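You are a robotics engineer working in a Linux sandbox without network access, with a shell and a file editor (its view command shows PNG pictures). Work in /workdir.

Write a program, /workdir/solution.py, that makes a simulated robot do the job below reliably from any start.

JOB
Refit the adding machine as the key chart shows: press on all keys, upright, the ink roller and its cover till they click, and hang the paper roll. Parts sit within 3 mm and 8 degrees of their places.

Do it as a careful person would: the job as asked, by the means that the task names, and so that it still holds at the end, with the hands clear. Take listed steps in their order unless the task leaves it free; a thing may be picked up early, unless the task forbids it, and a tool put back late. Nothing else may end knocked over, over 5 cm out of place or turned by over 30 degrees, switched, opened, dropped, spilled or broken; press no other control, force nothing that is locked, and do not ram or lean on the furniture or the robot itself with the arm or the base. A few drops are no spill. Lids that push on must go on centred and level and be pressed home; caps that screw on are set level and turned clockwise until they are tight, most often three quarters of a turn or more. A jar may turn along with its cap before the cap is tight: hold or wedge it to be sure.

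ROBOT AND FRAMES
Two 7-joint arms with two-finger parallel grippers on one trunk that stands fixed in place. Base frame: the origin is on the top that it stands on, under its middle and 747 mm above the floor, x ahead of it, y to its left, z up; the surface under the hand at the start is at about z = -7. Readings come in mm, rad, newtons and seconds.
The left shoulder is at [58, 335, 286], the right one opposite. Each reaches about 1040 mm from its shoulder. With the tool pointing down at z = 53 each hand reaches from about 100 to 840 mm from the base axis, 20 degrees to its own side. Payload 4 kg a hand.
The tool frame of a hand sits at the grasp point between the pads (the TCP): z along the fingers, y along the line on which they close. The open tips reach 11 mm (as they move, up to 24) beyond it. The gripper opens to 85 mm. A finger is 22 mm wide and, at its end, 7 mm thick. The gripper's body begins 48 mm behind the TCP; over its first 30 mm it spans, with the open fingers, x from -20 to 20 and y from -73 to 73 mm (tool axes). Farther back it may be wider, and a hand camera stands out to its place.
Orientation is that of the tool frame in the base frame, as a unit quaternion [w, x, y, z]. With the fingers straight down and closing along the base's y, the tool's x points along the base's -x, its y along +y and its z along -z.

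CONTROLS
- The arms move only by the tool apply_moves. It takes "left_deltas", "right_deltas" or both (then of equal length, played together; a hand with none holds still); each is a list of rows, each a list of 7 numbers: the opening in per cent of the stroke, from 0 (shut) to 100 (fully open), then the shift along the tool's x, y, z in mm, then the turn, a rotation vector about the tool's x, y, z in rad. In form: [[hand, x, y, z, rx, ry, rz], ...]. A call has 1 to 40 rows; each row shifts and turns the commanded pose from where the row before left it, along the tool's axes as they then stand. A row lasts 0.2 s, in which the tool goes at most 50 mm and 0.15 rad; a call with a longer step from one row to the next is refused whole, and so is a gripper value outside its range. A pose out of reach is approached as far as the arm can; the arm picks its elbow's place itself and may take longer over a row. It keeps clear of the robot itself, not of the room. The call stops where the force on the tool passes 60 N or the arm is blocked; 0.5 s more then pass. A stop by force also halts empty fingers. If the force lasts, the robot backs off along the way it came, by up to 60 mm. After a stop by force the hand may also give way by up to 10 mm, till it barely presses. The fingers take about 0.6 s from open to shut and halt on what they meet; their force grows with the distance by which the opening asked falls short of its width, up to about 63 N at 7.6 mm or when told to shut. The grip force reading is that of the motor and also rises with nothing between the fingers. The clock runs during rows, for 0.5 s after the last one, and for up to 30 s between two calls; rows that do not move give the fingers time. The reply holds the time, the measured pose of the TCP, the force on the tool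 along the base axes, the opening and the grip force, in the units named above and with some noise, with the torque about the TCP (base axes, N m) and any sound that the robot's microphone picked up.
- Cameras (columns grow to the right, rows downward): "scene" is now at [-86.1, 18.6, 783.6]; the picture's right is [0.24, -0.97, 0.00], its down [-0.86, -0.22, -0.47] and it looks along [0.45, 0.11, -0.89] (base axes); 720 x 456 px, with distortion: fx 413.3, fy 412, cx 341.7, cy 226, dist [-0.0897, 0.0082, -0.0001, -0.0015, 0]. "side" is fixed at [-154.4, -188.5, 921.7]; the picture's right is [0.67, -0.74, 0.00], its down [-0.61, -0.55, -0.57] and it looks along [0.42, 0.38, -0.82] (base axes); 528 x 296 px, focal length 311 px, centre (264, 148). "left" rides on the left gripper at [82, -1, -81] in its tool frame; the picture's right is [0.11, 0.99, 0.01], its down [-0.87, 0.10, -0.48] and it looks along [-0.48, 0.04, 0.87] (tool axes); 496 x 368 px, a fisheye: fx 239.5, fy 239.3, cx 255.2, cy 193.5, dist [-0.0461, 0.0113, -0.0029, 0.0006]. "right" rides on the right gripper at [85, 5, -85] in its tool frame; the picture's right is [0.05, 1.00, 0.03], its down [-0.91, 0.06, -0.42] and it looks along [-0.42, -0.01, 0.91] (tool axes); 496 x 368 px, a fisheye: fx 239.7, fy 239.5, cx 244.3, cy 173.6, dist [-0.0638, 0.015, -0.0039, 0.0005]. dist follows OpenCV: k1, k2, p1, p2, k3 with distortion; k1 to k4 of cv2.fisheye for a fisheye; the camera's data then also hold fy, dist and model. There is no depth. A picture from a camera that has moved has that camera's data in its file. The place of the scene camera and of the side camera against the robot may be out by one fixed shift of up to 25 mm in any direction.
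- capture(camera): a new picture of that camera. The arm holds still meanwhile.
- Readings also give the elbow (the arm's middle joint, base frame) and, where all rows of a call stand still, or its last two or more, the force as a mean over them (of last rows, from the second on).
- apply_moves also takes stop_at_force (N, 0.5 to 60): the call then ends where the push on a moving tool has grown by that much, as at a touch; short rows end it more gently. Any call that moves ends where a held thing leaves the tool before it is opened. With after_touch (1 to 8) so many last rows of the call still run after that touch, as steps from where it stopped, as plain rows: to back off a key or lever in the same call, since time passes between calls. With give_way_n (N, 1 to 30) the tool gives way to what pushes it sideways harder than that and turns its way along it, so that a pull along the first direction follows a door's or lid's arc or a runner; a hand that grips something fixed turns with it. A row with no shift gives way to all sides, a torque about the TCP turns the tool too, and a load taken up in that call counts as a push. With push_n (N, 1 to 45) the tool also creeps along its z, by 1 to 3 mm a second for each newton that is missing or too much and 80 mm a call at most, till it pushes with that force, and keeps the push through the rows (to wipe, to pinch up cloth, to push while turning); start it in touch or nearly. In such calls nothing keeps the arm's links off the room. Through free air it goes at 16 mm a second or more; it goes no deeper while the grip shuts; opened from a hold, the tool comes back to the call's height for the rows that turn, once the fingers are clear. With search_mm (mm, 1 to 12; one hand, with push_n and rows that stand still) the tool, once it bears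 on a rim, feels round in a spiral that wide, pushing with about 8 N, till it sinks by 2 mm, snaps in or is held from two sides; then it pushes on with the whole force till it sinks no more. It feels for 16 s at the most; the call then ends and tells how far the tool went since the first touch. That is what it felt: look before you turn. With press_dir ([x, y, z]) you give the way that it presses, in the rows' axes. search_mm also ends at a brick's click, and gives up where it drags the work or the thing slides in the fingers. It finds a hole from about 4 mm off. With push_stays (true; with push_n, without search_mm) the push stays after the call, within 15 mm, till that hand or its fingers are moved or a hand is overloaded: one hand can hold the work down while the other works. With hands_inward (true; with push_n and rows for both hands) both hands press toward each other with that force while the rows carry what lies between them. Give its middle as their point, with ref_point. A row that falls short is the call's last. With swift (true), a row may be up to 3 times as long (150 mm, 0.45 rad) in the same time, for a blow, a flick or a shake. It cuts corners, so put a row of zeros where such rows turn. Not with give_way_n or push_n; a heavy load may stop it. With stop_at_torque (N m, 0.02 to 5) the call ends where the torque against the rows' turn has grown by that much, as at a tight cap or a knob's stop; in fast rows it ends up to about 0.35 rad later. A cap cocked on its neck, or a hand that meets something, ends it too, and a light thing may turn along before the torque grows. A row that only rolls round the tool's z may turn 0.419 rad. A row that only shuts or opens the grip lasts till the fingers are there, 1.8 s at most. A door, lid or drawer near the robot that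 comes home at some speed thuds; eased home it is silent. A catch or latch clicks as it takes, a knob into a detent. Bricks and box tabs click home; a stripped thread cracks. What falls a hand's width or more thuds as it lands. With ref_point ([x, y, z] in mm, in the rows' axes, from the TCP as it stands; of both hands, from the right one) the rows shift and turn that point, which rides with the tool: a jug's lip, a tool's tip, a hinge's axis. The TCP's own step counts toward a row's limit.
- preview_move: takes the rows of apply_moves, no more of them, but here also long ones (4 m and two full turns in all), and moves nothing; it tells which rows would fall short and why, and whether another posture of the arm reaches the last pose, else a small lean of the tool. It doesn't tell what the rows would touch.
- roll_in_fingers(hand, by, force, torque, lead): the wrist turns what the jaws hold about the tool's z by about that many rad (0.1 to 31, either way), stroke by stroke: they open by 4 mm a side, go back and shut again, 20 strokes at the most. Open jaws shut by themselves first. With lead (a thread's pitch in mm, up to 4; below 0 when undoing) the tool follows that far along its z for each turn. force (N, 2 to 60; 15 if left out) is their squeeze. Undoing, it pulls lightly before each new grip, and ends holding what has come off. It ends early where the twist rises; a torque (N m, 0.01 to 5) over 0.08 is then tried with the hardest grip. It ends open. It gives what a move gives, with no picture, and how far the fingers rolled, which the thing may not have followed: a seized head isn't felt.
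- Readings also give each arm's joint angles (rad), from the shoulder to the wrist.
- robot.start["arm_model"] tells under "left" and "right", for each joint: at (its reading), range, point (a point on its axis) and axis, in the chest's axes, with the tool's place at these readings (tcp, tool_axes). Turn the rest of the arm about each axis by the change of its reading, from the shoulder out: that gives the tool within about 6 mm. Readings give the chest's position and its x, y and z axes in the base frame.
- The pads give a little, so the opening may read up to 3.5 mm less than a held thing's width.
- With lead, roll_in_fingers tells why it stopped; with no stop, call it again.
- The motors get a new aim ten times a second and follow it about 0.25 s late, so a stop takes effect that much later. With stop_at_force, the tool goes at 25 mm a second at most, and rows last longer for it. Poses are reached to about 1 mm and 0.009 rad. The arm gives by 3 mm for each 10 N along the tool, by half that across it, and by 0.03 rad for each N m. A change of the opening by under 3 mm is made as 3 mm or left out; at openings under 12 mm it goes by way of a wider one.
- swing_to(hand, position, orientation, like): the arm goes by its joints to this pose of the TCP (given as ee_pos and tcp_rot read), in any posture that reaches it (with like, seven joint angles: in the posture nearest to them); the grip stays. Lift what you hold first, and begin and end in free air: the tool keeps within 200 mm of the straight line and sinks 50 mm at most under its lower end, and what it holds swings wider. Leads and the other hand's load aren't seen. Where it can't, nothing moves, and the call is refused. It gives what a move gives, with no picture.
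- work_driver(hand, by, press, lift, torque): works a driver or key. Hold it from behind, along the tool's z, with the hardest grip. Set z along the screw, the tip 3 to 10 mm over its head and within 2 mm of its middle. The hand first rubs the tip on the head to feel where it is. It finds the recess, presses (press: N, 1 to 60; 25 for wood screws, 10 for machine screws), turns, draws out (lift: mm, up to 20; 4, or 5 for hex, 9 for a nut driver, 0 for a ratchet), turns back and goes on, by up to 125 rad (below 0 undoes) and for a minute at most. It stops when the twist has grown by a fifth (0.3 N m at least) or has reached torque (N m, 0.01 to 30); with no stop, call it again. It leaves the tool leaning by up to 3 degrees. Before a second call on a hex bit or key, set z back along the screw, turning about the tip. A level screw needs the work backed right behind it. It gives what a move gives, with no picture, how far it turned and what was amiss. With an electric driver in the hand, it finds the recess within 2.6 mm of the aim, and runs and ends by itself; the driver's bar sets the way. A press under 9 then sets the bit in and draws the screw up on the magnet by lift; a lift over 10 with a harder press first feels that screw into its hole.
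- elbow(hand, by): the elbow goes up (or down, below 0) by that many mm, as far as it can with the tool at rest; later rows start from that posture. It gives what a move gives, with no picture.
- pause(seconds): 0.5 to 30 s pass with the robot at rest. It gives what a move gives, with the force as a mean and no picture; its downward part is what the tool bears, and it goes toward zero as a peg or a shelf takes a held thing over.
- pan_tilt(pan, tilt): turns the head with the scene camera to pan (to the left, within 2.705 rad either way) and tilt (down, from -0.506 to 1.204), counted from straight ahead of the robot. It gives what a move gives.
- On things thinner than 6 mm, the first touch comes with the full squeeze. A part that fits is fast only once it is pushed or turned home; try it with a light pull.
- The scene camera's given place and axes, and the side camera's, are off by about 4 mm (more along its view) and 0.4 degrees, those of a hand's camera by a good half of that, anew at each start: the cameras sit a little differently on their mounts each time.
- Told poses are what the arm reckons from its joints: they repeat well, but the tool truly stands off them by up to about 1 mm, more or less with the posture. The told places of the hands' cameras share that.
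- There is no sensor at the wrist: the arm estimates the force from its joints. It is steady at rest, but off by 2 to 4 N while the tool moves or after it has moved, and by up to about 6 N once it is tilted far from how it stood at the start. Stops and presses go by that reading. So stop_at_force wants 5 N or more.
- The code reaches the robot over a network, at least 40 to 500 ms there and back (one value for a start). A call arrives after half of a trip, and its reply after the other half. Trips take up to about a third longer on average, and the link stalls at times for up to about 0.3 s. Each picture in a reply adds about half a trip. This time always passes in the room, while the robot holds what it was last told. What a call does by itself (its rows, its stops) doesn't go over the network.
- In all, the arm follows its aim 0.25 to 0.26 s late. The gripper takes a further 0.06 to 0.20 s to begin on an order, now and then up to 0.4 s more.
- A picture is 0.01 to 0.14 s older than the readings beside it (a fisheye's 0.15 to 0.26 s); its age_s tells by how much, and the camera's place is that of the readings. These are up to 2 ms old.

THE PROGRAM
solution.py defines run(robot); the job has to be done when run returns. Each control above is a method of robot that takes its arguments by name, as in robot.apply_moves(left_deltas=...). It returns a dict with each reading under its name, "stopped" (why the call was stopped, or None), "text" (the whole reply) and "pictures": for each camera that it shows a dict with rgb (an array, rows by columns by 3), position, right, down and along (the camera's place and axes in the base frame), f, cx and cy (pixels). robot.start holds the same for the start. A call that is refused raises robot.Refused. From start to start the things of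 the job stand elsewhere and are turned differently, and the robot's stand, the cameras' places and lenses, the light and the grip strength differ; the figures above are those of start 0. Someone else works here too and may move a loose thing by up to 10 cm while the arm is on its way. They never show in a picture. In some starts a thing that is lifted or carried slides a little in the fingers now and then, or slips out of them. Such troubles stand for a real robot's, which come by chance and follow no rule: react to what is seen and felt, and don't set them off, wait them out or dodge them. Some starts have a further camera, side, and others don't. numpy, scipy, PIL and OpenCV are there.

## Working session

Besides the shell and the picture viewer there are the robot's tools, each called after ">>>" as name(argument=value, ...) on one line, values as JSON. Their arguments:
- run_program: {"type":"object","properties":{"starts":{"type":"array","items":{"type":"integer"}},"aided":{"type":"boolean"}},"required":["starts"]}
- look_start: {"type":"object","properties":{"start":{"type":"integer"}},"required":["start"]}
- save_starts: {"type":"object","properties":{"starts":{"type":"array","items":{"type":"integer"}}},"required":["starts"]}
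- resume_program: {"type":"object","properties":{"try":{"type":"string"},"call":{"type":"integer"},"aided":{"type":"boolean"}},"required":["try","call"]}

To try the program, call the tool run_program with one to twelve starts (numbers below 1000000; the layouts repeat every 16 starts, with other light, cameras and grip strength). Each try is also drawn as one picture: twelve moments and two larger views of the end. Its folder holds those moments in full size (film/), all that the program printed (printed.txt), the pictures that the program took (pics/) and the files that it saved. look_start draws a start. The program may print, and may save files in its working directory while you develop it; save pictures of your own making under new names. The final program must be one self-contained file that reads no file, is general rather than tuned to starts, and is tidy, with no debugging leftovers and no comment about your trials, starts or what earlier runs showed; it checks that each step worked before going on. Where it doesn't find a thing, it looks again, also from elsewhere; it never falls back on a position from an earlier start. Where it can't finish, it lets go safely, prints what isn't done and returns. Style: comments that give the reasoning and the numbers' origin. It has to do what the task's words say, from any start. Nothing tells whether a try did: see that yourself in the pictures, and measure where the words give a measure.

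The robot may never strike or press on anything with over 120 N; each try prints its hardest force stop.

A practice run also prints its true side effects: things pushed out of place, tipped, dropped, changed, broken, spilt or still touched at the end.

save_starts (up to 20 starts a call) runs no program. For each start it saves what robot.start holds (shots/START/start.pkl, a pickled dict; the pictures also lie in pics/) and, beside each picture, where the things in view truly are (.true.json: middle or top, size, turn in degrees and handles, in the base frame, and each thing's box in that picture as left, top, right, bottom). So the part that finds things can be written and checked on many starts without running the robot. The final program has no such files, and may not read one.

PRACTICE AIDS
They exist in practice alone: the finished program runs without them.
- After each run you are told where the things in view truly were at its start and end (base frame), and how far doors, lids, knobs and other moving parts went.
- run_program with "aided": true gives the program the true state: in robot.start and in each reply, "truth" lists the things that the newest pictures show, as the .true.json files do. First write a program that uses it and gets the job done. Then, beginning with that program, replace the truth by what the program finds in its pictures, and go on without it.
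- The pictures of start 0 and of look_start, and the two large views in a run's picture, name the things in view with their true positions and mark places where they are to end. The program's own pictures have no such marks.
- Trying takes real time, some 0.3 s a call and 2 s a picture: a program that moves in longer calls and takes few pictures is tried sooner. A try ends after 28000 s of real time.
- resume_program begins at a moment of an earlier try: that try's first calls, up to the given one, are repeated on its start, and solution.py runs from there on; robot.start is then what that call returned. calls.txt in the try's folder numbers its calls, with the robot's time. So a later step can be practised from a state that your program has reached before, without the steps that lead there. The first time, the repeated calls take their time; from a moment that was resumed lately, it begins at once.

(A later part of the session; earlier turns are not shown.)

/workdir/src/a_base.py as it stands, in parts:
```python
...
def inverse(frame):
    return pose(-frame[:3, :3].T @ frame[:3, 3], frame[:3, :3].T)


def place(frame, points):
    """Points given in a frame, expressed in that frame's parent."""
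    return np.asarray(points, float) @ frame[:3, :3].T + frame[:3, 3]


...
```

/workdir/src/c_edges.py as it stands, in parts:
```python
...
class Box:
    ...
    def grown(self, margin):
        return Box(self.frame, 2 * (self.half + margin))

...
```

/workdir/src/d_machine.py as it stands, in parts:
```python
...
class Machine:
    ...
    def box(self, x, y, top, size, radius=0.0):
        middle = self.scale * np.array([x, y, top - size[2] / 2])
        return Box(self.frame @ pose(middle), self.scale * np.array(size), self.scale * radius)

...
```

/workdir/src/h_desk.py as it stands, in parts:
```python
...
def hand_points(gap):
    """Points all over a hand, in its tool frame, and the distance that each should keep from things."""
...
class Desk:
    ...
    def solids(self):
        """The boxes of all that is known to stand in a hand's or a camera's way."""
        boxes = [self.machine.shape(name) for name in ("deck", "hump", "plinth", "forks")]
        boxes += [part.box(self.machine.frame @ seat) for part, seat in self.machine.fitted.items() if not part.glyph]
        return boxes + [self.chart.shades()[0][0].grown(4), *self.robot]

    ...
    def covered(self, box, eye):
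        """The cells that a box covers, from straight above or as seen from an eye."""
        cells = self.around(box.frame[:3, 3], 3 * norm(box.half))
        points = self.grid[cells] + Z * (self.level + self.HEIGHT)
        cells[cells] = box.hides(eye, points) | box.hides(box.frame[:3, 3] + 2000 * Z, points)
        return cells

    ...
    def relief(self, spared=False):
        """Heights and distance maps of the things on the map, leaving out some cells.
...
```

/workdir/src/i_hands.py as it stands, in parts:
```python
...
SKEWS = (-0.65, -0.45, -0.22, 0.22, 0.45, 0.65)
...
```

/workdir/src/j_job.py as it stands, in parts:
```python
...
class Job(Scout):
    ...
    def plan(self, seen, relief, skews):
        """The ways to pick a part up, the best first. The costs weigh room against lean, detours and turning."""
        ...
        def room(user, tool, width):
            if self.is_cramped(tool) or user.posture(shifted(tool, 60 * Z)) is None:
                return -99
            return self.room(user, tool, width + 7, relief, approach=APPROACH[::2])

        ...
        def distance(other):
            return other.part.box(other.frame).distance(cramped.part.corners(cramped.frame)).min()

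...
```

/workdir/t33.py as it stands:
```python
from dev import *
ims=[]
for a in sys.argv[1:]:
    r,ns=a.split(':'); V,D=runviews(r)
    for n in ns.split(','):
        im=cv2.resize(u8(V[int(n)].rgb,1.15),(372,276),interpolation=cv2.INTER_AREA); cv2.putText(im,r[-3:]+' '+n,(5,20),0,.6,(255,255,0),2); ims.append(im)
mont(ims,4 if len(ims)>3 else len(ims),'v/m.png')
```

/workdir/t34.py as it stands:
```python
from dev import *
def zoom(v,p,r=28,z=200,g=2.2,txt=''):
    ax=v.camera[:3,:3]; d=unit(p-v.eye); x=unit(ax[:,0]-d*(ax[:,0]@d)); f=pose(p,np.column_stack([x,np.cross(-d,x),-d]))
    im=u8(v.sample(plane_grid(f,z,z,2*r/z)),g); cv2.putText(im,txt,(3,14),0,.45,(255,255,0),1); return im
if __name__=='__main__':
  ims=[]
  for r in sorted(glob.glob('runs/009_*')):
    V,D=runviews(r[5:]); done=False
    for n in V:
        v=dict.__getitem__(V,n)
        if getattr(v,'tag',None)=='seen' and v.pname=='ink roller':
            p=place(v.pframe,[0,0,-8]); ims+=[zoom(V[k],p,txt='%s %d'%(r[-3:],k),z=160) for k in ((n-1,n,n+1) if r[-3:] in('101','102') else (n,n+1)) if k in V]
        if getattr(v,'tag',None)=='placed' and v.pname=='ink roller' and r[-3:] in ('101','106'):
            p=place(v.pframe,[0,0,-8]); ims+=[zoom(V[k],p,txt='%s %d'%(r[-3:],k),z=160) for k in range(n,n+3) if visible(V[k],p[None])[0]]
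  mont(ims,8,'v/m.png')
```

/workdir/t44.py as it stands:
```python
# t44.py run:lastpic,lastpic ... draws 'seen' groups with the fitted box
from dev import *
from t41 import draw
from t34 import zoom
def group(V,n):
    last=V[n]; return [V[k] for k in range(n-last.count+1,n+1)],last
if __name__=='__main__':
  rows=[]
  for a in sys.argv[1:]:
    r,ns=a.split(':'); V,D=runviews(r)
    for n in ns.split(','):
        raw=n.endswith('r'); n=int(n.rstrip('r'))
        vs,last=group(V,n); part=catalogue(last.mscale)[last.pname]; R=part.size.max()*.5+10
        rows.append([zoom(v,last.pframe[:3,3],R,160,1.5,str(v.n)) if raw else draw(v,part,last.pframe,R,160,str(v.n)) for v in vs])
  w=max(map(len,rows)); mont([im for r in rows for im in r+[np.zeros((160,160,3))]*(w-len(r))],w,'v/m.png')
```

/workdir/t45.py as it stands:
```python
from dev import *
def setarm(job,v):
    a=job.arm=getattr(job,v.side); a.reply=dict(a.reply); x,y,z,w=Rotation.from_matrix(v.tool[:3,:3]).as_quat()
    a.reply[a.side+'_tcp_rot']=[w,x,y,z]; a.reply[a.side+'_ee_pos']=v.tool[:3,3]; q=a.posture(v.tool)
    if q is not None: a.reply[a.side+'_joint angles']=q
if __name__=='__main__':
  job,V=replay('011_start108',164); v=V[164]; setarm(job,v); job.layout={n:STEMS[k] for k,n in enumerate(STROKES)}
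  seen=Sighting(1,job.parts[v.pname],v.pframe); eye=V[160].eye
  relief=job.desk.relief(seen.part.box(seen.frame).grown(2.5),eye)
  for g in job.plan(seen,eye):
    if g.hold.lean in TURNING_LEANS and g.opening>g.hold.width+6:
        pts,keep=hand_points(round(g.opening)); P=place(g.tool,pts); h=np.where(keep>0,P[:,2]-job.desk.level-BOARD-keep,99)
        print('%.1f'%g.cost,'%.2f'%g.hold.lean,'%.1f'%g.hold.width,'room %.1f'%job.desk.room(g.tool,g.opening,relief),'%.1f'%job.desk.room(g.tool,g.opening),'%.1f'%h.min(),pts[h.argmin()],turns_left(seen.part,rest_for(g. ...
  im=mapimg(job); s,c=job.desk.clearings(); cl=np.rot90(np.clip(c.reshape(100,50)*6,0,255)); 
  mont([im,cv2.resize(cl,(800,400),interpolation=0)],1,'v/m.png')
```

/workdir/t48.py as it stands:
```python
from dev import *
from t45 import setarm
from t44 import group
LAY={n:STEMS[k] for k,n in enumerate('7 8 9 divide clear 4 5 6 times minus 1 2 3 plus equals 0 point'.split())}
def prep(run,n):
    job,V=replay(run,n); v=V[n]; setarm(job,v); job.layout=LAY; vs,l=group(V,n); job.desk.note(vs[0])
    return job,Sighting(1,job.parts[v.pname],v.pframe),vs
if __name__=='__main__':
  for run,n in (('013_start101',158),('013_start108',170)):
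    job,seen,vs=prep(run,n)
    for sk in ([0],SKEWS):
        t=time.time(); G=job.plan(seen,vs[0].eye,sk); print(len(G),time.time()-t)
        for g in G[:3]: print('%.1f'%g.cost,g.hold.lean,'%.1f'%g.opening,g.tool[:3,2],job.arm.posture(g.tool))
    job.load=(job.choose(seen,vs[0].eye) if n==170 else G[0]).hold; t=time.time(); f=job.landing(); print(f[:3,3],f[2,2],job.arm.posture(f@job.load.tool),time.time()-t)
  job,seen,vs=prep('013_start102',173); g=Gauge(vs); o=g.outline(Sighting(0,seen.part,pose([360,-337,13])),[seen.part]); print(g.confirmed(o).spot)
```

>>> run_program(starts=[160,161,162,163,164,165,166,167,168,169,170,171], aided=true)

```text
start 160: the program ran to its end; ended at 2472 s after 1616 calls; force stops 0; side effects: none; picture: runs/020_start160/film.png
truly, at the start (base frame, mm): adding machine middle [323.0, 135.0, 34.0], turned -141.0 degrees; paper roll middle [419.0, -117.0, 24.0], turned 82.0 degrees; seven keycap middle [382.0, 437.0, 9.0], turned 175.0 degrees; eight keycap middle [166.0, 446.0, 0.0], turned -132.0 degrees; nine keycap middle [282.0, 348.0, 9.0], turned -67.0 degrees; divide keycap middle [295.0, 423.0, 9.0], turned -65.0 degrees; clear keycap middle [182.0, 372.0, 0.0], turned -63.0 degrees; four keycap middle [233.0, 440.0, 0.0], turned 97.0 degrees; five keycap middle [162.0, -116.0, 0.0], turned -4.0 degrees; six keycap middle [360.0, 378.0, 9.0], turned 167.0 degrees; times keycap middle [230.0, -216.0, 8.0], turned 133.0 degrees; minus keycap middle [356.0, 479.0, 9.0], turned -160.0 degrees; one keycap middle [228.0, 379.0, 0.0], turned -23.0 degrees; two keycap middle [148.0, -175.0, 0.0], turned 46.0 degrees; three keycap middle [470.0, 349.0, 9.0], turned -22.0 degrees; plus keycap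 middle [501.0, 497.0, 9.0], turned 141.0 degrees
truly, at the end (base frame, mm): adding machine middle [323.0, 135.0, 34.0], turned -141.0 degrees; paper roll middle [419.0, -117.0, 25.0], turned 82.0 degrees; seven keycap middle [338.0, 196.0, 32.0], turned -141.0 degrees; eight keycap middle [318.0, 180.0, 32.0], turned -141.0 degrees; nine keycap middle [299.0, 164.0, 32.0], turned -140.0 degrees; divide keycap middle [279.0, 149.0, 32.0], turned -140.0 degrees; clear keycap middle [260.0, 133.0, 32.0], turned -141.0 degrees; four keycap middle [322.0, 215.0, 32.0], turned -140.0 degrees; five keycap middle [302.0, 200.0, 32.0], turned -141.0 degrees; six keycap middle [283.0, 184.0, 32.0], turned -141.0 degrees; times keycap middle [264.0, 168.0, 32.0], turned -140.0 degrees; minus keycap middle [244.0, 152.0, 32.0], turned -141.0 degrees; one keycap middle [306.0, 235.0, 32.0], turned -141.0 degrees; two keycap middle [287.0, 219.0, 32.0], turned -141.0 degrees; three keycap middle [267.0, 203.0, 32.0], turned -141.0 degrees; plus keycap middle [240.0, 197.0, 32.0], turned -140.0 degrees
Not fitted: cover, paper roll.

start 161: the program ran to its end; ended at 2334 s after 1419 calls; force stops 0; side effects: none; picture: runs/020_start161/film.png
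truly, at the start (base frame, mm): adding machine middle [389.0, 101.0, 33.0], turned 163.0 degrees; paper roll middle [395.0, -189.0, 24.0], turned 87.0 degrees; seven keycap middle [377.0, 429.0, 9.0], turned 48.0 degrees; eight keycap middle [427.0, 377.0, 9.0], turned 112.0 degrees; nine keycap middle [269.0, 357.0, 9.0], turned 107.0 degrees; divide keycap middle [181.0, 292.0, 1.0], turned -15.0 degrees; clear keycap middle [431.0, 423.0, 9.0], turned -5.0 degrees; four keycap middle [211.0, 481.0, 1.0], turned -117.0 degrees; five keycap middle [165.0, -138.0, 1.0], turned -145.0 degrees; six keycap middle [253.0, 336.0, 6.0], turned -146.0 degrees; times keycap middle [204.0, 438.0, 1.0], turned -26.0 degrees; minus keycap middle [167.0, -234.0, 1.0], turned 144.0 degrees; one keycap middle [315.0, 382.0, 9.0], turned 135.0 degrees; two keycap middle [146.0, -177.0, 1.0], turned -66.0 degrees; three keycap middle [317.0, 448.0, 9.0], turned 18.0 degrees; plus keycap middle [278.0, -120.0, 9.0], turned 162.0 degrees
truly, at the end (base frame, mm): adding machine middle [324.0, 84.0, 33.0], turned 163.0 degrees; paper roll middle [290.0, -28.0, 61.0], turned 163.0 degrees; seven keycap middle [381.0, 105.0, 32.0], turned 162.0 degrees; eight keycap middle [358.0, 113.0, 32.0], turned 166.0 degrees; nine keycap middle [335.0, 120.0, 32.0], turned 158.0 degrees; divide keycap middle [312.0, 127.0, 32.0], turned 163.0 degrees; clear keycap middle [289.0, 134.0, 32.0], turned 162.0 degrees; four keycap middle [388.0, 128.0, 32.0], turned 163.0 degrees; five keycap middle [365.0, 135.0, 32.0], turned 161.0 degrees; six keycap middle [342.0, 143.0, 32.0], turned 163.0 degrees; times keycap middle [320.0, 150.0, 32.0], turned 162.0 degrees; minus keycap middle [297.0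, 157.0, 32.0], turned 166.0 degrees; one keycap middle [395.0, 151.0, 32.0], turned 163.0 degrees; two keycap middle [372.0, 158.0, 32.0], turned 163.0 degrees; three keycap middle [350.0, 166.0, 32.0], turned 162.0 degrees; plus keycap middle [330.0, 184.0, 32.0], turned 164.0 degrees
All parts are fitted.

start 162: the program ran to its end; ended at 2020 s after 1353 calls; force stops 0; side effects: none; picture: runs/020_start162/film.png
truly, at the start (base frame, mm): adding machine middle [365.0, 98.0, 31.0], turned -91.0 degrees; paper roll middle [434.0, -232.0, 22.0], turned 90.0 degrees; seven keycap middle [308.0, -343.0, 7.0], turned 11.0 degrees; eight keycap middle [463.0, 240.0, 8.0], turned 157.0 degrees; nine keycap middle [316.0, 348.0, 8.0], turned -172.0 degrees; divide keycap middle [156.0, 410.0, 0.0], turned 69.0 degrees; clear keycap middle [161.0, 269.0, 0.0], turned 102.0 degrees; four keycap middle [331.0, 307.0, 8.0], turned -146.0 degrees; five keycap middle [205.0, -193.0, 0.0], turned -162.0 degrees; six keycap middle [211.0, 279.0, 0.0], turned 46.0 degrees; times keycap middle [196.0, 338.0, 0.0], turned 33.0 degrees; minus keycap middle [174.0, -243.0, 0.0], turned -98.0 degrees; one keycap middle [152.0, 318.0, 0.0], turned -146.0 degrees; two keycap middle [281.0, 270.0, 8.0], turned -180.0 degrees; three keycap middle [258.0, 467.0, 6.0], turned 48.0 degrees; plus keycap middle [327.0, -203.0, 7.0], turned -177.0 degrees
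truly, at the end (base frame, mm): adding machine middle [365.0, 99.0, 31.0], turned -91.0 degrees; paper roll middle [479.0, 95.0, 58.0], turned -91.0 degrees; seven keycap middle [330.0, 145.0, 30.0], turned -87.0 degrees; eight keycap middle [329.0, 122.0, 30.0], turned -91.0 degrees; nine keycap middle [329.0, 99.0, 30.0], turned -91.0 degrees; divide keycap middle [329.0, 76.0, 30.0], turned -91.0 degrees; clear keycap middle [329.0, 52.0, 30.0], turned -90.0 degrees; four keycap middle [306.0, 146.0, 30.0], turned -91.0 degrees; five keycap middle [306.0, 122.0, 30.0], turned -91.0 degrees; six keycap middle [306.0, 99.0, 30.0], turned -91.0 degrees; times keycap middle [306.0, 76.0, 30.0], turned -91.0 degrees; minus keycap middle [305.0, 53.0, 30.0], turned -90.0 degrees; one keycap middle [283.0, 146.0, 30.0], turned -91.0 degrees; two keycap middle [283.0, 123.0, 30.0], turned -91.0 degrees; three keycap middle [283.0, 99.0, 30.0], turned -90.0 degrees; plus keycap middle [271.0, 76.0, 30.0], turned -89.0 degrees
All parts are fitted.

start 163: the program ran to its end; ended at 2188 s after 1428 calls; force stops 0; side effects: none; picture: runs/020_start163/film.png
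truly, at the start (base frame, mm): adding machine middle [336.0, 84.0, 39.0], turned -117.0 degrees; paper roll middle [346.0, -245.0, 29.0], turned 77.0 degrees; seven keycap middle [358.0, 385.0, 12.0], turned 98.0 degrees; eight keycap middle [205.0, 403.0, 4.0], turned 95.0 degrees; nine keycap middle [223.0, 332.0, 4.0], turned -130.0 degrees; divide keycap middle [446.0, 223.0, 12.0], turned -177.0 degrees; clear keycap middle [250.0, 415.0, 4.0], turned -107.0 degrees; four keycap middle [305.0, 357.0, 12.0], turned -94.0 degrees; five keycap middle [127.0, -276.0, 10.0], turned 52.0 degrees; six keycap middle [190.0, 251.0, 4.0], turned -10.0 degrees; times keycap middle [296.0, 330.0, 12.0], turned 6.0 degrees; minus keycap middle [118.0, -229.0, 4.0], turned -102.0 degrees; one keycap middle [272.0, 261.0, 12.0], turned 151.0 degrees; two keycap middle [118.0, -188.0, 4.0], turned -93.0 degrees; three keycap middle [514.0, 390.0, 12.0], turned -127.0 degrees; plus keycap middle [469.0, 357.0, 12.0], turned 164.0 degrees
truly, at the end (base frame, mm): adding machine middle [336.0, 84.0, 39.0], turned -117.0 degrees; paper roll middle [449.0, 27.0, 69.0], turned -117.0 degrees; seven keycap middle [324.0, 148.0, 37.0], turned -117.0 degrees; eight keycap middle [312.0, 125.0, 37.0], turned -117.0 degrees; nine keycap middle [300.0, 102.0, 37.0], turned -117.0 degrees; divide keycap middle [289.0, 79.0, 37.0], turned -117.0 degrees; clear keycap middle [277.0, 56.0, 37.0], turned -117.0 degrees; four keycap middle [301.0, 160.0, 37.0], turned -117.0 degrees; five keycap middle [289.0, 137.0, 37.0], turned -117.0 degrees; six keycap middle [277.0, 114.0, 37.0], turned -116.0 degrees; times keycap middle [266.0, 91.0, 37.0], turned -117.0 degrees; minus keycap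 middle [254.0, 67.0, 37.0], turned -117.0 degrees; one keycap middle [278.0, 172.0, 37.0], turned -117.0 degrees; two keycap middle [266.0, 149.0, 37.0], turned -117.0 degrees; three keycap middle [254.0, 125.0, 37.0], turned -118.0 degrees; plus keycap middle [231.0, 108.0, 37.0], turned -117.0 degrees
All parts are fitted.

start 164: the program ran to its end; ended at 2279 s after 1513 calls; force stops 0; side effects: none; picture: runs/020_start164/film.png
truly, at the start (base frame, mm): adding machine middle [315.0, 102.0, 42.0], turned -74.0 degrees; paper roll middle [411.0, -204.0, 32.0], turned 85.0 degrees; seven keycap middle [216.0, 477.0, 15.0], turned -172.0 degrees; eight keycap middle [141.0, 310.0, 7.0], turned -150.0 degrees; nine keycap middle [165.0, 423.0, 7.0], turned -146.0 degrees; divide keycap middle [292.0, 298.0, 15.0], turned 28.0 degrees; clear keycap middle [184.0, 371.0, 7.0], turned -85.0 degrees; four keycap middle [432.0, 394.0, 15.0], turned -50.0 degrees; five keycap middle [170.0, -323.0, 7.0], turned -169.0 degrees; six keycap middle [262.0, 430.0, 15.0], turned -139.0 degrees; times keycap middle [284.0, -234.0, 16.0], turned 59.0 degrees; minus keycap middle [180.0, -213.0, 7.0], turned 150.0 degrees; one keycap middle [314.0, 441.0, 15.0], turned -120.0 degrees; two keycap middle [240.0, 293.0, 15.0], turned -138.0 degrees; three keycap middle [419.0, 327.0, 15.0], turned -100.0 degrees; plus keycap middle [355.0, 307.0, 15.0], turned -97.0 degrees
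truly, at the end (base frame, mm): adding machine middle [315.0, 102.0, 42.0], turned -75.0 degrees; paper roll middle [436.0, 135.0, 72.0], turned -75.0 degrees; seven keycap middle [263.0, 141.0, 40.0], turned -74.0 degrees; eight keycap middle [270.0, 116.0, 40.0], turned -73.0 degrees; nine keycap middle [277.0, 91.0, 40.0], turned -75.0 degrees; divide keycap middle [284.0, 66.0, 40.0], turned -75.0 degrees; clear keycap middle [290.0, 42.0, 40.0], turned -75.0 degrees; four keycap middle [238.0, 134.0, 40.0], turned -75.0 degrees; five keycap middle [245.0, 109.0, 40.0], turned -75.0 degrees; six keycap middle [252.0, 84.0, 40.0], turned -75.0 degrees; times keycap middle [259.0, 60.0, 40.0], turned -74.0 degrees; minus keycap middle [266.0, 35.0, 40.0], turned -75.0 degrees; one keycap middle [214.0, 127.0, 40.0], turned -75.0 degrees; two keycap middle [220.0, 102.0, 40.0], turned -74.0 degrees; three keycap middle [227.0, 78.0, 40.0], turned -74.0 degrees; plus keycap middle [222.0, 49.0, 40.0], turned -74.0 degrees
All parts are fitted.

start 165: the program ran to its end; ended at 5009 s after 2736 calls; force stops 0; side effects: none; picture: runs/020_start165/film.png
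truly, at the start (base frame, mm): adding machine middle [311.0, 122.0, 39.0], turned -89.0 degrees; paper roll middle [412.0, -205.0, 30.0], turned -90.0 degrees; seven keycap middle [287.0, 388.0, 13.0], turned 176.0 degrees; eight keycap middle [105.0, 398.0, 5.0], turned 167.0 degrees; nine keycap middle [284.0, 437.0, 13.0], turned -139.0 degrees; divide keycap middle [286.0, -227.0, 13.0], turned -83.0 degrees; clear keycap middle [418.0, 427.0, 13.0], turned -19.0 degrees; four keycap middle [204.0, 456.0, 13.0], turned 141.0 degrees; five keycap middle [229.0, 373.0, 13.0], turned -67.0 degrees; six keycap middle [117.0, 273.0, 5.0], turned 2.0 degrees; times keycap middle [332.0, 423.0, 13.0], turned 93.0 degrees; minus keycap middle [290.0, 336.0, 13.0], turned 8.0 degrees; one keycap middle [235.0, 425.0, 13.0], turned -126.0 degrees; two keycap middle [151.0, -251.0, 5.0], turned -2.0 degrees; three keycap middle [249.0, -263.0, 13.0], turned 83.0 degrees; plus keycap middle [214.0, -159.0, 13.0], turned 66.0 degrees
truly, at the end (base frame, mm): adding machine middle [311.0, 122.0, 39.0], turned -89.0 degrees; paper roll middle [412.0, -205.0, 30.0], turned -90.0 degrees; seven keycap middle [271.0, 173.0, 38.0], turned -89.0 degrees; eight keycap middle [272.0, 147.0, 38.0], turned -90.0 degrees; nine keycap middle [272.0, 121.0, 38.0], turned -90.0 degrees; divide keycap middle [272.0, 96.0, 38.0], turned -89.0 degrees; clear keycap middle [272.0, 70.0, 38.0], turned -90.0 degrees; four keycap middle [246.0, 172.0, 38.0], turned -90.0 degrees; five keycap middle [246.0, 147.0, 38.0], turned -89.0 degrees; six keycap middle [246.0, 121.0, 38.0], turned -90.0 degrees; times keycap middle [247.0, 96.0, 38.0], turned -89.0 degrees; minus keycap middle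 [247.0, 70.0, 38.0], turned -90.0 degrees; one keycap middle [220.0, 172.0, 38.0], turned -89.0 degrees; two keycap middle [221.0, 146.0, 38.0], turned -89.0 degrees; three keycap middle [221.0, 121.0, 38.0], turned -90.0 degrees; plus keycap middle [208.0, 95.0, 38.0], turned -89.0 degrees
Not fitted: cover, paper roll.

start 166: the program ran to its end; ended at 2725 s after 1780 calls; force stops 0; side effects: none; picture: runs/020_start166/film.png
truly, at the start (base frame, mm): adding machine middle [332.0, 93.0, 34.0], turned -91.0 degrees; paper roll middle [430.0, -182.0, 24.0], turned 85.0 degrees; seven keycap middle [406.0, 267.0, 1.0], turned -178.0 degrees; eight keycap middle [158.0, 322.0, 1.0], turned 149.0 degrees; nine keycap middle [201.0, 291.0, 1.0], turned 149.0 degrees; divide keycap middle [195.0, 410.0, 1.0], turned 127.0 degrees; clear keycap middle [240.0, 266.0, 5.0], turned 99.0 degrees; four keycap middle [184.0, 366.0, 1.0], turned -88.0 degrees; five keycap middle [169.0, -184.0, 1.0], turned -143.0 degrees; six keycap middle [336.0, -159.0, 9.0], turned 148.0 degrees; times keycap middle [268.0, -294.0, 9.0], turned -128.0 degrees; minus keycap middle [337.0, 381.0, 9.0], turned -69.0 degrees; one keycap middle [164.0, 274.0, 1.0], turned 94.0 degrees; two keycap middle [310.0, 416.0, 9.0], turned -140.0 degrees; three keycap middle [445.0, 384.0, 9.0], turned -144.0 degrees; plus keycap middle [361.0, -232.0, 9.0], turned -20.0 degrees
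truly, at the end (base frame, mm): adding machine middle [332.0, 93.0, 34.0], turned -91.0 degrees; paper roll middle [451.0, 90.0, 62.0], turned -91.0 degrees; seven keycap middle [296.0, 142.0, 32.0], turned -91.0 degrees; eight keycap middle [295.0, 118.0, 32.0], turned -92.0 degrees; nine keycap middle [295.0, 93.0, 32.0], turned -91.0 degrees; divide keycap middle [294.0, 69.0, 32.0], turned -91.0 degrees; clear keycap middle [294.0, 45.0, 32.0], turned -88.0 degrees; four keycap middle [271.0, 142.0, 32.0], turned -91.0 degrees; five keycap middle [271.0, 118.0, 32.0], turned -91.0 degrees; six keycap middle [270.0, 94.0, 32.0], turned -91.0 degrees; times keycap middle [270.0, 69.0, 32.0], turned -89.0 degrees; minus keycap middle [269.0, 45.0, 32.0], turned -91.0 degrees; one keycap middle [247.0, 143.0, 32.0], turned -90.0 degrees; two keycap middle [246.0, 119.0, 32.0], turned -91.0 degrees; three keycap middle [246.0, 94.0, 32.0], turned -91.0 degrees; plus keycap middle [233.0, 70.0, 32.0], turned -92.0 degrees
All parts are fitted.

start 167: the program ran to its end; ended at 3292 s after 2138 calls; force stops 0; side effects: none; picture: runs/020_start167/film.png
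truly, at the start (base frame, mm): adding machine middle [337.0, 155.0, 33.0], turned -96.0 degrees; paper roll middle [425.0, -193.0, 24.0], turned 91.0 degrees; seven keycap middle [291.0, 363.0, 7.0], turned -50.0 degrees; eight keycap middle [403.0, 308.0, 7.0], turned -107.0 degrees; nine keycap middle [215.0, 280.0, -1.0], turned -31.0 degrees; divide keycap middle [312.0, 306.0, 7.0], turned 13.0 degrees; clear keycap middle [140.0, 376.0, -1.0], turned 131.0 degrees; four keycap middle [165.0, 286.0, -1.0], turned 133.0 degrees; five keycap middle [190.0, -197.0, -1.0], turned 27.0 degrees; six keycap middle [322.0, 416.0, 7.0], turned 57.0 degrees; times keycap middle [192.0, 345.0, -1.0], turned -64.0 degrees; minus keycap middle [238.0, -260.0, 7.0], turned -29.0 degrees; one keycap middle [238.0, 406.0, 7.0], turned -35.0 degrees; two keycap middle [181.0, -255.0, -1.0], turned 71.0 degrees; three keycap middle [323.0, 495.0, -1.0], turned -125.0 degrees; plus keycap middle [314.0, -314.0, 7.0], turned 168.0 degrees
truly, at the end (base frame, mm): adding machine middle [336.0, 155.0, 33.0], turned -96.0 degrees; paper roll middle [460.0, 141.0, 63.0], turned -96.0 degrees; seven keycap middle [302.0, 210.0, 32.0], turned -97.0 degrees; eight keycap middle [300.0, 185.0, 32.0], turned -97.0 degrees; nine keycap middle [297.0, 159.0, 32.0], turned -96.0 degrees; divide keycap middle [294.0, 133.0, 32.0], turned -96.0 degrees; clear keycap middle [291.0, 108.0, 32.0], turned -96.0 degrees; four keycap middle [277.0, 213.0, 32.0], turned -96.0 degrees; five keycap middle [274.0, 187.0, 32.0], turned -94.0 degrees; six keycap middle [271.0, 162.0, 32.0], turned -96.0 degrees; times keycap middle [268.0, 136.0, 32.0], turned -96.0 degrees; minus keycap middle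 [266.0, 110.0, 32.0], turned -96.0 degrees; one keycap middle [251.0, 216.0, 32.0], turned -96.0 degrees; two keycap middle [248.0, 190.0, 32.0], turned -96.0 degrees; three keycap middle [245.0, 165.0, 32.0], turned -96.0 degrees; plus keycap middle [230.0, 140.0, 32.0], turned -95.0 degrees
All parts are fitted.

start 168: the program ran to its end; ended at 3815 s after 2343 calls; force stops 0; side effects: calc roll was dropped, not set down; picture: runs/020_start168/film.png
truly, at the start (base frame, mm): adding machine middle [332.0, 45.0, 41.0], turned -112.0 degrees; paper roll middle [362.0, -332.0, 31.0], turned 77.0 degrees; seven keycap middle [172.0, -281.0, 14.0], turned 157.0 degrees; eight keycap middle [165.0, -358.0, 14.0], turned 14.0 degrees; nine keycap middle [383.0, 342.0, 14.0], turned -139.0 degrees; divide keycap middle [185.0, 223.0, 6.0], turned 43.0 degrees; clear keycap middle [235.0, 404.0, 6.0], turned 87.0 degrees; four keycap middle [421.0, 201.0, 14.0], turned -81.0 degrees; five keycap middle [342.0, 372.0, 14.0], turned -30.0 degrees; six keycap middle [371.0, 245.0, 14.0], turned 59.0 degrees; times keycap middle [265.0, 290.0, 6.0], turned 50.0 degrees; minus keycap middle [327.0, 328.0, 14.0], turned -144.0 degrees; one keycap middle [194.0, 269.0, 6.0], turned 135.0 degrees; two keycap middle [125.0, -246.0, 6.0], turned -137.0 degrees; three keycap middle [446.0, 351.0, 14.0], turned -52.0 degrees; plus keycap middle [488.0, 246.0, 14.0], turned -138.0 degrees
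truly, at the end (base frame, mm): adding machine middle [332.0, 46.0, 41.0], turned -112.0 degrees; paper roll middle [450.0, -60.0, 23.0], turned -144.0 degrees; seven keycap middle [313.0, 110.0, 40.0], turned -112.0 degrees; eight keycap middle [304.0, 86.0, 40.0], turned -112.0 degrees; nine keycap middle [294.0, 61.0, 40.0], turned -112.0 degrees; divide keycap middle [284.0, 36.0, 40.0], turned -112.0 degrees; clear keycap middle [274.0, 12.0, 40.0], turned -112.0 degrees; four keycap middle [289.0, 120.0, 40.0], turned -112.0 degrees; five keycap middle [279.0, 95.0, 40.0], turned -112.0 degrees; six keycap middle [269.0, 71.0, 40.0], turned -111.0 degrees; times keycap middle [259.0, 46.0, 40.0], turned -111.0 degrees; minus keycap middle [250.0, 22.0, 40.0], turned -111.0 degrees; one keycap middle [264.0, 130.0, 40.0], turned -112.0 degrees; two keycap middle [254.0, 105.0, 40.0], turned -111.0 degrees; three keycap middle [245.0, 81.0, 40.0], turned -111.0 degrees; plus keycap middle [222.0, 61.0, 40.0], turned -110.0 degrees
Not fitted: paper roll.

start 169: the program ran to its end; ended at 3009 s after 1914 calls; force stops 0; side effects: none; picture: runs/020_start169/film.png
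truly, at the start (base frame, mm): adding machine middle [261.0, 178.0, 33.0], turned -17.0 degrees; paper roll middle [428.0, -104.0, 24.0], turned 90.0 degrees; seven keycap middle [349.0, 459.0, 7.0], turned -18.0 degrees; eight keycap middle [309.0, 472.0, 7.0], turned 63.0 degrees; nine keycap middle [252.0, 467.0, 7.0], turned 175.0 degrees; divide keycap middle [199.0, 387.0, 0.0], turned -144.0 degrees; clear keycap middle [137.0, 400.0, 0.0], turned 16.0 degrees; four keycap middle [123.0, 520.0, 0.0], turned 104.0 degrees; five keycap middle [178.0, -182.0, 0.0], turned -135.0 degrees; six keycap middle [279.0, 389.0, 7.0], turned -57.0 degrees; times keycap middle [176.0, 493.0, 0.0], turned -178.0 degrees; minus keycap middle [180.0, -138.0, 0.0], turned -36.0 degrees; one keycap middle [134.0, 360.0, 0.0], turned 26.0 degrees; two keycap middle [222.0, -172.0, 3.0], turned 107.0 degrees; three keycap middle [429.0, 372.0, 7.0], turned 106.0 degrees; plus keycap middle [326.0, -61.0, 8.0], turned -149.0 degrees
truly, at the end (base frame, mm): adding machine middle [256.0, 176.0, 33.0], turned -16.0 degrees; paper roll middle [428.0, -104.0, 24.0], turned 90.0 degrees; seven keycap middle [198.0, 153.0, 32.0], turned -16.0 degrees; eight keycap middle [222.0, 146.0, 32.0], turned -16.0 degrees; nine keycap middle [246.0, 140.0, 32.0], turned -17.0 degrees; divide keycap middle [270.0, 133.0, 32.0], turned -16.0 degrees; clear keycap middle [294.0, 126.0, 32.0], turned -16.0 degrees; four keycap middle [191.0, 129.0, 32.0], turned -16.0 degrees; five keycap middle [215.0, 122.0, 32.0], turned -15.0 degrees; six keycap middle [239.0, 116.0, 32.0], turned -16.0 degrees; times keycap middle [263.0, 109.0, 32.0], turned -16.0 degrees; minus keycap middle [287.0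, 102.0, 32.0], turned -16.0 degrees; one keycap middle [185.0, 105.0, 32.0], turned -16.0 degrees; two keycap middle [208.0, 98.0, 32.0], turned -16.0 degrees; three keycap middle [232.0, 92.0, 32.0], turned -16.0 degrees; plus keycap middle [253.0, 73.0, 32.0], turned -16.0 degrees
Not fitted: cover, paper roll.

start 170: the program ran to its end; ended at 2615 s after 1472 calls; force stops 0; side effects: none; picture: runs/020_start170/film.png
truly, at the start (base frame, mm): adding machine middle [429.0, 154.0, 33.0], turned -180.0 degrees; paper roll middle [454.0, -126.0, 24.0], turned 85.0 degrees; seven keycap middle [396.0, 365.0, 9.0], turned -179.0 degrees; eight keycap middle [200.0, 539.0, 1.0], turned -41.0 degrees; nine keycap middle [248.0, 473.0, 9.0], turned 90.0 degrees; divide keycap middle [159.0, 330.0, 1.0], turned 165.0 degrees; clear keycap middle [188.0, 489.0, 1.0], turned 122.0 degrees; four keycap middle [407.0, 433.0, 9.0], turned 163.0 degrees; five keycap middle [288.0, -225.0, 9.0], turned 154.0 degrees; six keycap middle [256.0, 370.0, 9.0], turned 4.0 degrees; times keycap middle [191.0, 396.0, 1.0], turned 112.0 degrees; minus keycap middle [315.0, 433.0, 9.0], turned 10.0 degrees; one keycap middle [321.0, -155.0, 9.0], turned 102.0 degrees; two keycap middle [192.0, -163.0, 1.0], turned 109.0 degrees; three keycap middle [290.0, 513.0, 9.0], turned 78.0 degrees; plus keycap middle [330.0, -59.0, 9.0], turned -27.0 degrees
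truly, at the end (base frame, mm): adding machine middle [429.0, 155.0, 33.0], turned -179.0 degrees; paper roll middle [431.0, 39.0, 60.0], turned -179.0 degrees; seven keycap middle [476.0, 192.0, 31.0], turned 179.0 degrees; eight keycap middle [453.0, 191.0, 31.0], turned -180.0 degrees; nine keycap middle [429.0, 191.0, 31.0], turned -180.0 degrees; divide keycap middle [405.0, 191.0, 31.0], turned 180.0 degrees; clear keycap middle [381.0, 191.0, 31.0], turned -180.0 degrees; four keycap middle [476.0, 215.0, 31.0], turned -180.0 degrees; five keycap middle [452.0, 215.0, 31.0], turned -179.0 degrees; six keycap middle [429.0, 215.0, 31.0], turned -180.0 degrees; times keycap middle [405.0, 215.0, 31.0], turned -180.0 degrees; minus keycap middle [381.0, 214.0, 31.0], turned -179.0 degrees; one keycap middle [476.0, 239.0, 31.0], turned -180.0 degrees; two keycap middle [452.0, 239.0, 31.0], turned -180.0 degrees; three keycap middle [428.0, 239.0, 31.0], turned -179.0 degrees; plus keycap middle [404.0, 250.0, 31.0], turned -180.0 degrees
All parts are fitted.

start 171: the program ran to its end; ended at 2066 s after 1306 calls; force stops 0; side effects: none; picture: runs/020_start171/film.png
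truly, at the start (base frame, mm): adding machine middle [339.0, 136.0, 33.0], turned -80.0 degrees; paper roll middle [409.0, -180.0, 24.0], turned 92.0 degrees; seven keycap middle [254.0, 478.0, 7.0], turned -2.0 degrees; eight keycap middle [275.0, -188.0, 7.0], turned -172.0 degrees; nine keycap middle [331.0, 360.0, 7.0], turned -42.0 degrees; divide keycap middle [154.0, 386.0, -1.0], turned 124.0 degrees; clear keycap middle [198.0, 433.0, -1.0], turned -67.0 degrees; four keycap middle [105.0, 428.0, -1.0], turned 83.0 degrees; five keycap middle [178.0, -243.0, -1.0], turned 123.0 degrees; six keycap middle [199.0, 473.0, -1.0], turned -97.0 degrees; times keycap middle [140.0, 295.0, -1.0], turned -58.0 degrees; minus keycap middle [172.0, -172.0, -1.0], turned 98.0 degrees; one keycap middle [184.0, 325.0, -1.0], turned -90.0 degrees; two keycap middle [292.0, 289.0, 7.0], turned 152.0 degrees; three keycap middle [421.0, 443.0, 7.0], turned -76.0 degrees; plus keycap middle [222.0, -149.0, 7.0], turned 71.0 degrees
truly, at the end (base frame, mm): adding machine middle [338.0, 136.0, 33.0], turned -80.0 degrees; paper roll middle [460.0, 157.0, 63.0], turned -80.0 degrees; seven keycap middle [291.0, 179.0, 32.0], turned -80.0 degrees; eight keycap middle [296.0, 154.0, 32.0], turned -80.0 degrees; nine keycap middle [300.0, 129.0, 32.0], turned -80.0 degrees; divide keycap middle [304.0, 104.0, 32.0], turned -80.0 degrees; clear keycap middle [309.0, 79.0, 32.0], turned -80.0 degrees; four keycap middle [266.0, 175.0, 32.0], turned -80.0 degrees; five keycap middle [271.0, 150.0, 32.0], turned -80.0 degrees; six keycap middle [275.0, 125.0, 32.0], turned -80.0 degrees; times keycap middle [279.0, 100.0, 32.0], turned -80.0 degrees; minus keycap middle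 [284.0, 75.0, 32.0], turned -80.0 degrees; one keycap middle [241.0, 170.0, 32.0], turned -80.0 degrees; two keycap middle [246.0, 145.0, 32.0], turned -80.0 degrees; three keycap middle [250.0, 120.0, 32.0], turned -80.0 degrees; plus keycap middle [242.0, 93.0, 32.0], turned -80.0 degrees
All parts are fitted.
```

```bash
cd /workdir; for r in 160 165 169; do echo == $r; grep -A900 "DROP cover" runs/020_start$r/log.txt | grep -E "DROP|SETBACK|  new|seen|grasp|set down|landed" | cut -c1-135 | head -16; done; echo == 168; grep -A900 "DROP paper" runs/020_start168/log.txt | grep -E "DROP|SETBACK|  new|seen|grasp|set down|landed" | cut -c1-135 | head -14
```

```text
== 160
1925 c1280 p194 DROP cover [ 373.6 -161.7  132.7] [148.52 298.92 139.56]
1926 c1281 p194 SETBACK dropped [ 373.6 -161.8  132.7] 44.10 
1928 c1283 p195   new [('cover', 0.9, 392, -261, 11)]
1957 c1303 p200 seen cover 0.87 1.00 [ 393.52 -255.15   21.48] 24.34 tilt 180.00
1957 c1303 p200 SETBACK there is no room yet to grip the cover [ 347.8 -233.9   80. ] 85.10 
1989 c1321 p205 seen cover 0.89 1.00 [ 393.96 -255.13   21.48] 24.30 tilt 180.00
1989 c1321 p205 grasp 13.02 48.37 57.37 lean 0 [  0.22 342.27  35.75  -0.     0.     0.2 ]
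2023 c1338 p207 set down cover True [-0.62 -0.08  7.24] [ 299.   -127.      7.48] 2
2049 c1357 p212 seen cover 0.92 1.00 [ 298.37 -126.76   21.63] -44.46 tilt 180.00
2049 c1357 p212 grasp 11.35 48.37 57.37 lean -0.60 [  0.73 312.69  36.47  -0.6   -0.04   1.63]
2091 c1378 p214 set down cover True [-0.38 -0.79  8.16] [ 331.   -111.     35.26] 1
2122 c1400 p219 seen cover 0.87 0.39 [341.28 -86.17  12.18] 29.53 tilt 14.65
2122 c1400 p219 SETBACK the cover did not show clearly [292.2 -88.   80.3] 84.70 
2133 c1403 p220   new [('cover', 0.48, 304, 60, 39)]
2152 c1412 p221 SETBACK the cover is not where it was seen [308.4 109.1  88.2] 85.10 
2157 c1415 p222   new [('cover', 0.42, 313, 47, 39)]
== 165
3587 c1990 p327 DROP cover [383.2  97.8 137.7] [ 24.95 110.75 138.76]
3589 c1991 p327 SETBACK dropped [383.3  97.5 137.8] 44.90 
3591 c1993 p328   new [('cover', 0.73, 443, 34, 18)]
3641 c2020 p333 seen cover 0.77 0.98 [442.02  34.71  14.23] 58.25 tilt 0.00
3641 c2020 p333 SETBACK there is no room yet to grip the cover [424.7  89.6  85.8] 85.10 
3683 c2043 p338 seen cover 0.78 1.00 [442.11  34.54  14.25] -121.78 tilt 0.00
3683 c2043 p338 grasp 16.69 49.28 69.53 lean 0 [ -0.66 482.95  34.42   0.     0.    -0.82]
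3700 c2047 p338 SETBACK the left hand met something on its way [442.   34.4  61.1] 70.30 
3737 c2070 p343 seen cover 0.76 1.00 [442.1   34.58  14.02] 58.20 tilt 0.00
3737 c2070 p343 grasp 35.21 49.28 54.28 lean 0 [ -0.66 482.92  34.19   0.     0.     1.67]
3750 c2073 p343 SETBACK the left hand met something on its way [442.3  34.1  64.8] 54.50 
3787 c2097 p348 seen cover 0.75 1.00 [442.01  34.44  14.05] -121.78 tilt 0.00
3787 c2097 p348 grasp 35.91 49.28 54.28 lean 0 [ -0.66 482.94  34.22  -0.     0.    -1.47]
3801 c2101 p348 SETBACK the left hand met something on its way [442.1  34.1  64.8] 54.50 
3837 c2122 p353 seen cover 0.76 1.00 [442.05  34.71  14.24] 58.17 tilt 0.00
3837 c2122 p353 grasp 39.27 49.28 54.28 lean 0 [ -0.66 482.8   34.41   0.     0.     1.67]
== 169
2530 c1625 p260 DROP cover [322.6 177.1 131. ] [ 64.05  57.45 138.82]
2531 c1626 p260 SETBACK dropped [322.9 176.9 131.1] 44.10 
2535 c1629 p261   new [('cover', 0.92, 405, 75, 10)]
2583 c1657 p266 seen cover 0.92 0.92 [406.7   76.49  13.96] 62.02 tilt 180.00
2583 c1657 p266 grasp 11.50 48.10 57.10 lean -0.60 [ -0.65 430.79  27.8    0.59   0.1   -1.41]
2633 c1683 p268 set down cover True [0.63 0.34 0.47] [379.    81.    34.08] 1
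2664 c1705 p273 seen cover 0.86 0.68 [380.28  81.49  41.95] 140.27 tilt 90.00
2664 c1705 p273 SETBACK the cover did not show clearly [394.6 114.8  70. ] 84.70 
2675 c1709 p274   new []
2687 c1716 p275   new []
2700 c1723 p276   new []
2782 c1776 p295 SETBACK the right hand finds no place to look from [ 207.  -283.   168.5] 85.30 
2782 c1776 p295 SETBACK the right hand finds no place to look from [ 207.  -283.   168.5] 85.30 
2792 c1781 p296 SETBACK the cover is not where it was seen [276.4 227.   82.5] 84.70 
2878 c1836 p313 SETBACK the right hand finds no place to look from [ 196.1 -258.   169.1] 85.30 
2878 c1836 p313 SETBACK the right hand finds no place to look from [ 196.1 -258.   169.1] 85.30 
== 168
2466 c1569 p258 DROP paper roll [458.3 -34.7 139.3] [ 29.11 187.89 139.44]
2467 c1570 p258 SETBACK dropped [458.4 -34.9 139.3] 48.40 
2470 c1572 p259   new [('paper roll', 0.49, 435, -76, 12)]
2505 c1597 p264 seen paper roll 0.58 1.00 [443.41 -59.2   24.39] 36.69 tilt 0.16
2505 c1597 p264 SETBACK there is no room yet to grip the paper roll [432.9 -99.5  93.7] 85.20 
2543 c1617 p269 seen paper roll 0.56 1.00 [443.7  -58.72  24.43] 36.71 tilt 0.11
2543 c1617 p269 SETBACK there is no room yet to grip the paper roll [403.  -56.4 118.4] 85.20 
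2579 c1638 p274 seen paper roll 0.49 1.00 [443.75 -59.3   24.56] 36.56 tilt 0.07
2579 c1638 p274 SETBACK there is no room yet to grip the paper roll [432.5 -99.6  93.2] 85.20 
2615 c1657 p279 seen paper roll 0.55 1.00 [443.52 -58.92  24.11] 36.73 tilt 0.13
2615 c1657 p279 grasp 42.21 50.91 66.83 lean 0 [  0.62 469.67  37.76   0.    -0.     0.68]
2637 c1665 p280 SETBACK the hand met something beside the paper roll [443.2 -58.7  62.8] 67.20 
2673 c1691 p285 seen paper roll 0.54 1.00 [443.67 -59.08  24.23] 36.52 tilt 0.03
2673 c1691 p285 grasp 40.75 50.91 66.83 lean -0.25 [  0.61 466.98  37.96   0.16  -0.19  -2.46]
```

```bash
cd /workdir && grep -E "DROP|SETBACK" runs/020_start165/log.txt | cut -c1-110 | head -24; python t44.py 020_start160:219 020_start169:273
```

```text
241 c123 p31 DROP clear [423.8 349.8 139.2] [-226.5   155.05  140.04]
242 c124 p31 SETBACK dropped [423.8 350.1 139.1] 13.20 
497 c274 p53 DROP 4 [261.6 178.4 138.9] [-57.45  -8.62 140.1 ]
499 c275 p53 SETBACK dropped [261.5 178.4 138.9] 13.20 
535 c297 p59 SETBACK there is no room yet to grip the 4 [250.1 288.2  86.6] 85.10 
1118 c632 p109 DROP 5 [330.9 306.6 138.3] [-184.82   61.77  139.51]
1120 c633 p109 SETBACK dropped [331.  306.8 138.3] 13.20 
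1245 c703 p123 SETBACK the 8 has been moved [122.5 403.9  44.3] 37.00 
1483 c849 p142 SETBACK stopped in row 7 (left hand): the held thing left the tool; the commanded pose is now t
1887 c1053 p175 SETBACK there is no free spot for the 4 [404.4 353.2  69.8] 19.10 
2164 c1216 p197 SETBACK stopped in row 5 (right hand): the held thing left the tool; the commanded pose is now
2561 c1438 p233 SETBACK stopped in row 3 (right hand): the held thing left the tool; the commanded pose is now
2964 c1655 p270 SETBACK the 8 is not where it was seen [453.2 274.3  82.5] 85.10 
2989 c1672 p275 SETBACK there is no room yet to grip the 8 [288.2 371.4  84.4] 85.10 
3587 c1990 p327 DROP cover [383.2  97.8 137.7] [ 24.95 110.75 138.76]
3589 c1991 p327 SETBACK dropped [383.3  97.5 137.8] 44.90 
3641 c2020 p333 SETBACK there is no room yet to grip the cover [424.7  89.6  85.8] 85.10 
3700 c2047 p338 SETBACK the left hand met something on its way [442.   34.4  61.1] 70.30 
3750 c2073 p343 SETBACK the left hand met something on its way [442.3  34.1  64.8] 54.50 
3801 c2101 p348 SETBACK the left hand met something on its way [442.1  34.1  64.8] 54.50 
3850 c2125 p353 SETBACK the left hand met something on its way [441.9  34.8  64.6] 54.50 
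3995 c2207 p377 SETBACK there is no room yet to grip the cover [472.1  76.3 116.8] 85.10 
4070 c2242 p382 SETBACK the left hand met something on its way [442.   35.2  61.6] 66.30 
4120 c2268 p387 SETBACK the left hand met something on its way [442.6  34.4  62.1] 66.30 
```

View /workdir/v/m.png

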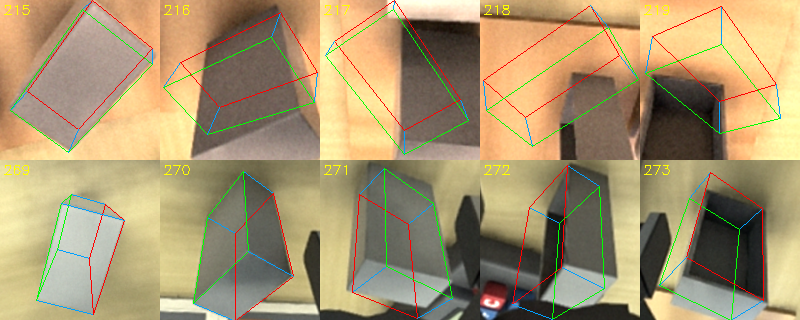

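```bash
cd /workdir && python t33.py 020_start165:328,329,339 020_start168:259,260,265; cat > t65.py <<'E'
from t48 import *
for a in sys.argv[1:]:
    run,n=a.split(':'); n=int(n); job,seen,vs=prep(run,n); print(run,place(inverse(job.machine.frame),seen.spot),(inverse(job.machine.frame)@seen.frame)[:3,0])
    rel=job.desk.relief(job.desk.covered(seen.part.box(seen.frame).grown(2.5),vs[0].eye))
    for sk in ([0],SKEWS):
      for g in job.plan(seen,rel,sk)[:3]:
        pts,keep=hand_points(round(g.opening)); P=place(g.tool,pts)
        print('%.1f'%g.cost,'%.2f'%g.hold.lean,'%.1f'%g.opening,[round(float((b.distance(P)-keep).min())) for b in job.desk.solids()[:7]],'%.1f'%job.desk.room(g.tool,g.opening,rel))
E
python t65.py 020_start165:343 020_start168:264
```

```text
020_start165 [ 88.63 169.16  14.02] [-0.85  0.53  0.  ]
35.2 0.00 54.2 [-1, -6, 13, 3, 20, 12, 283] -5.9
35.7 0.00 54.2 [-1, -6, 13, 3, 20, 12, 278] -5.9
42.7 0.25 54.2 [-2, -6, 14, 20, 29, 18, 271] -6.1
14.9 0.00 69.5 [0, -1, 32, 15, 39, 11, 283] -0.8
15.2 0.00 69.5 [0, -1, 32, 22, 52, 11, 283] -0.8
25.1 0.25 69.5 [0, 0, 43, 31, 59, 7, 285] -3.1
020_start168 [ 57.36 183.    24.39] [-0.85  0.53 -0.  ]
96.1 0.25 59.6 [5, -4, 1, -9, 13, -12, 40] -12.2
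133.4 0.00 55.6 [7, 0, 3, -16, 13, -11, 27] -15.7
166.5 -0.25 55.6 [7, 1, 8, -18, 13, -7, 2] -17.7
41.7 0.00 66.6 [0, -6, 4, -6, 23, -5, 32] -6.0
42.1 -0.25 66.6 [1, -6, 14, 8, 38, 7, 33] -5.9
42.3 -0.45 66.6 [2, -6, 22, 14, 46, 15, 30] -5.8
```

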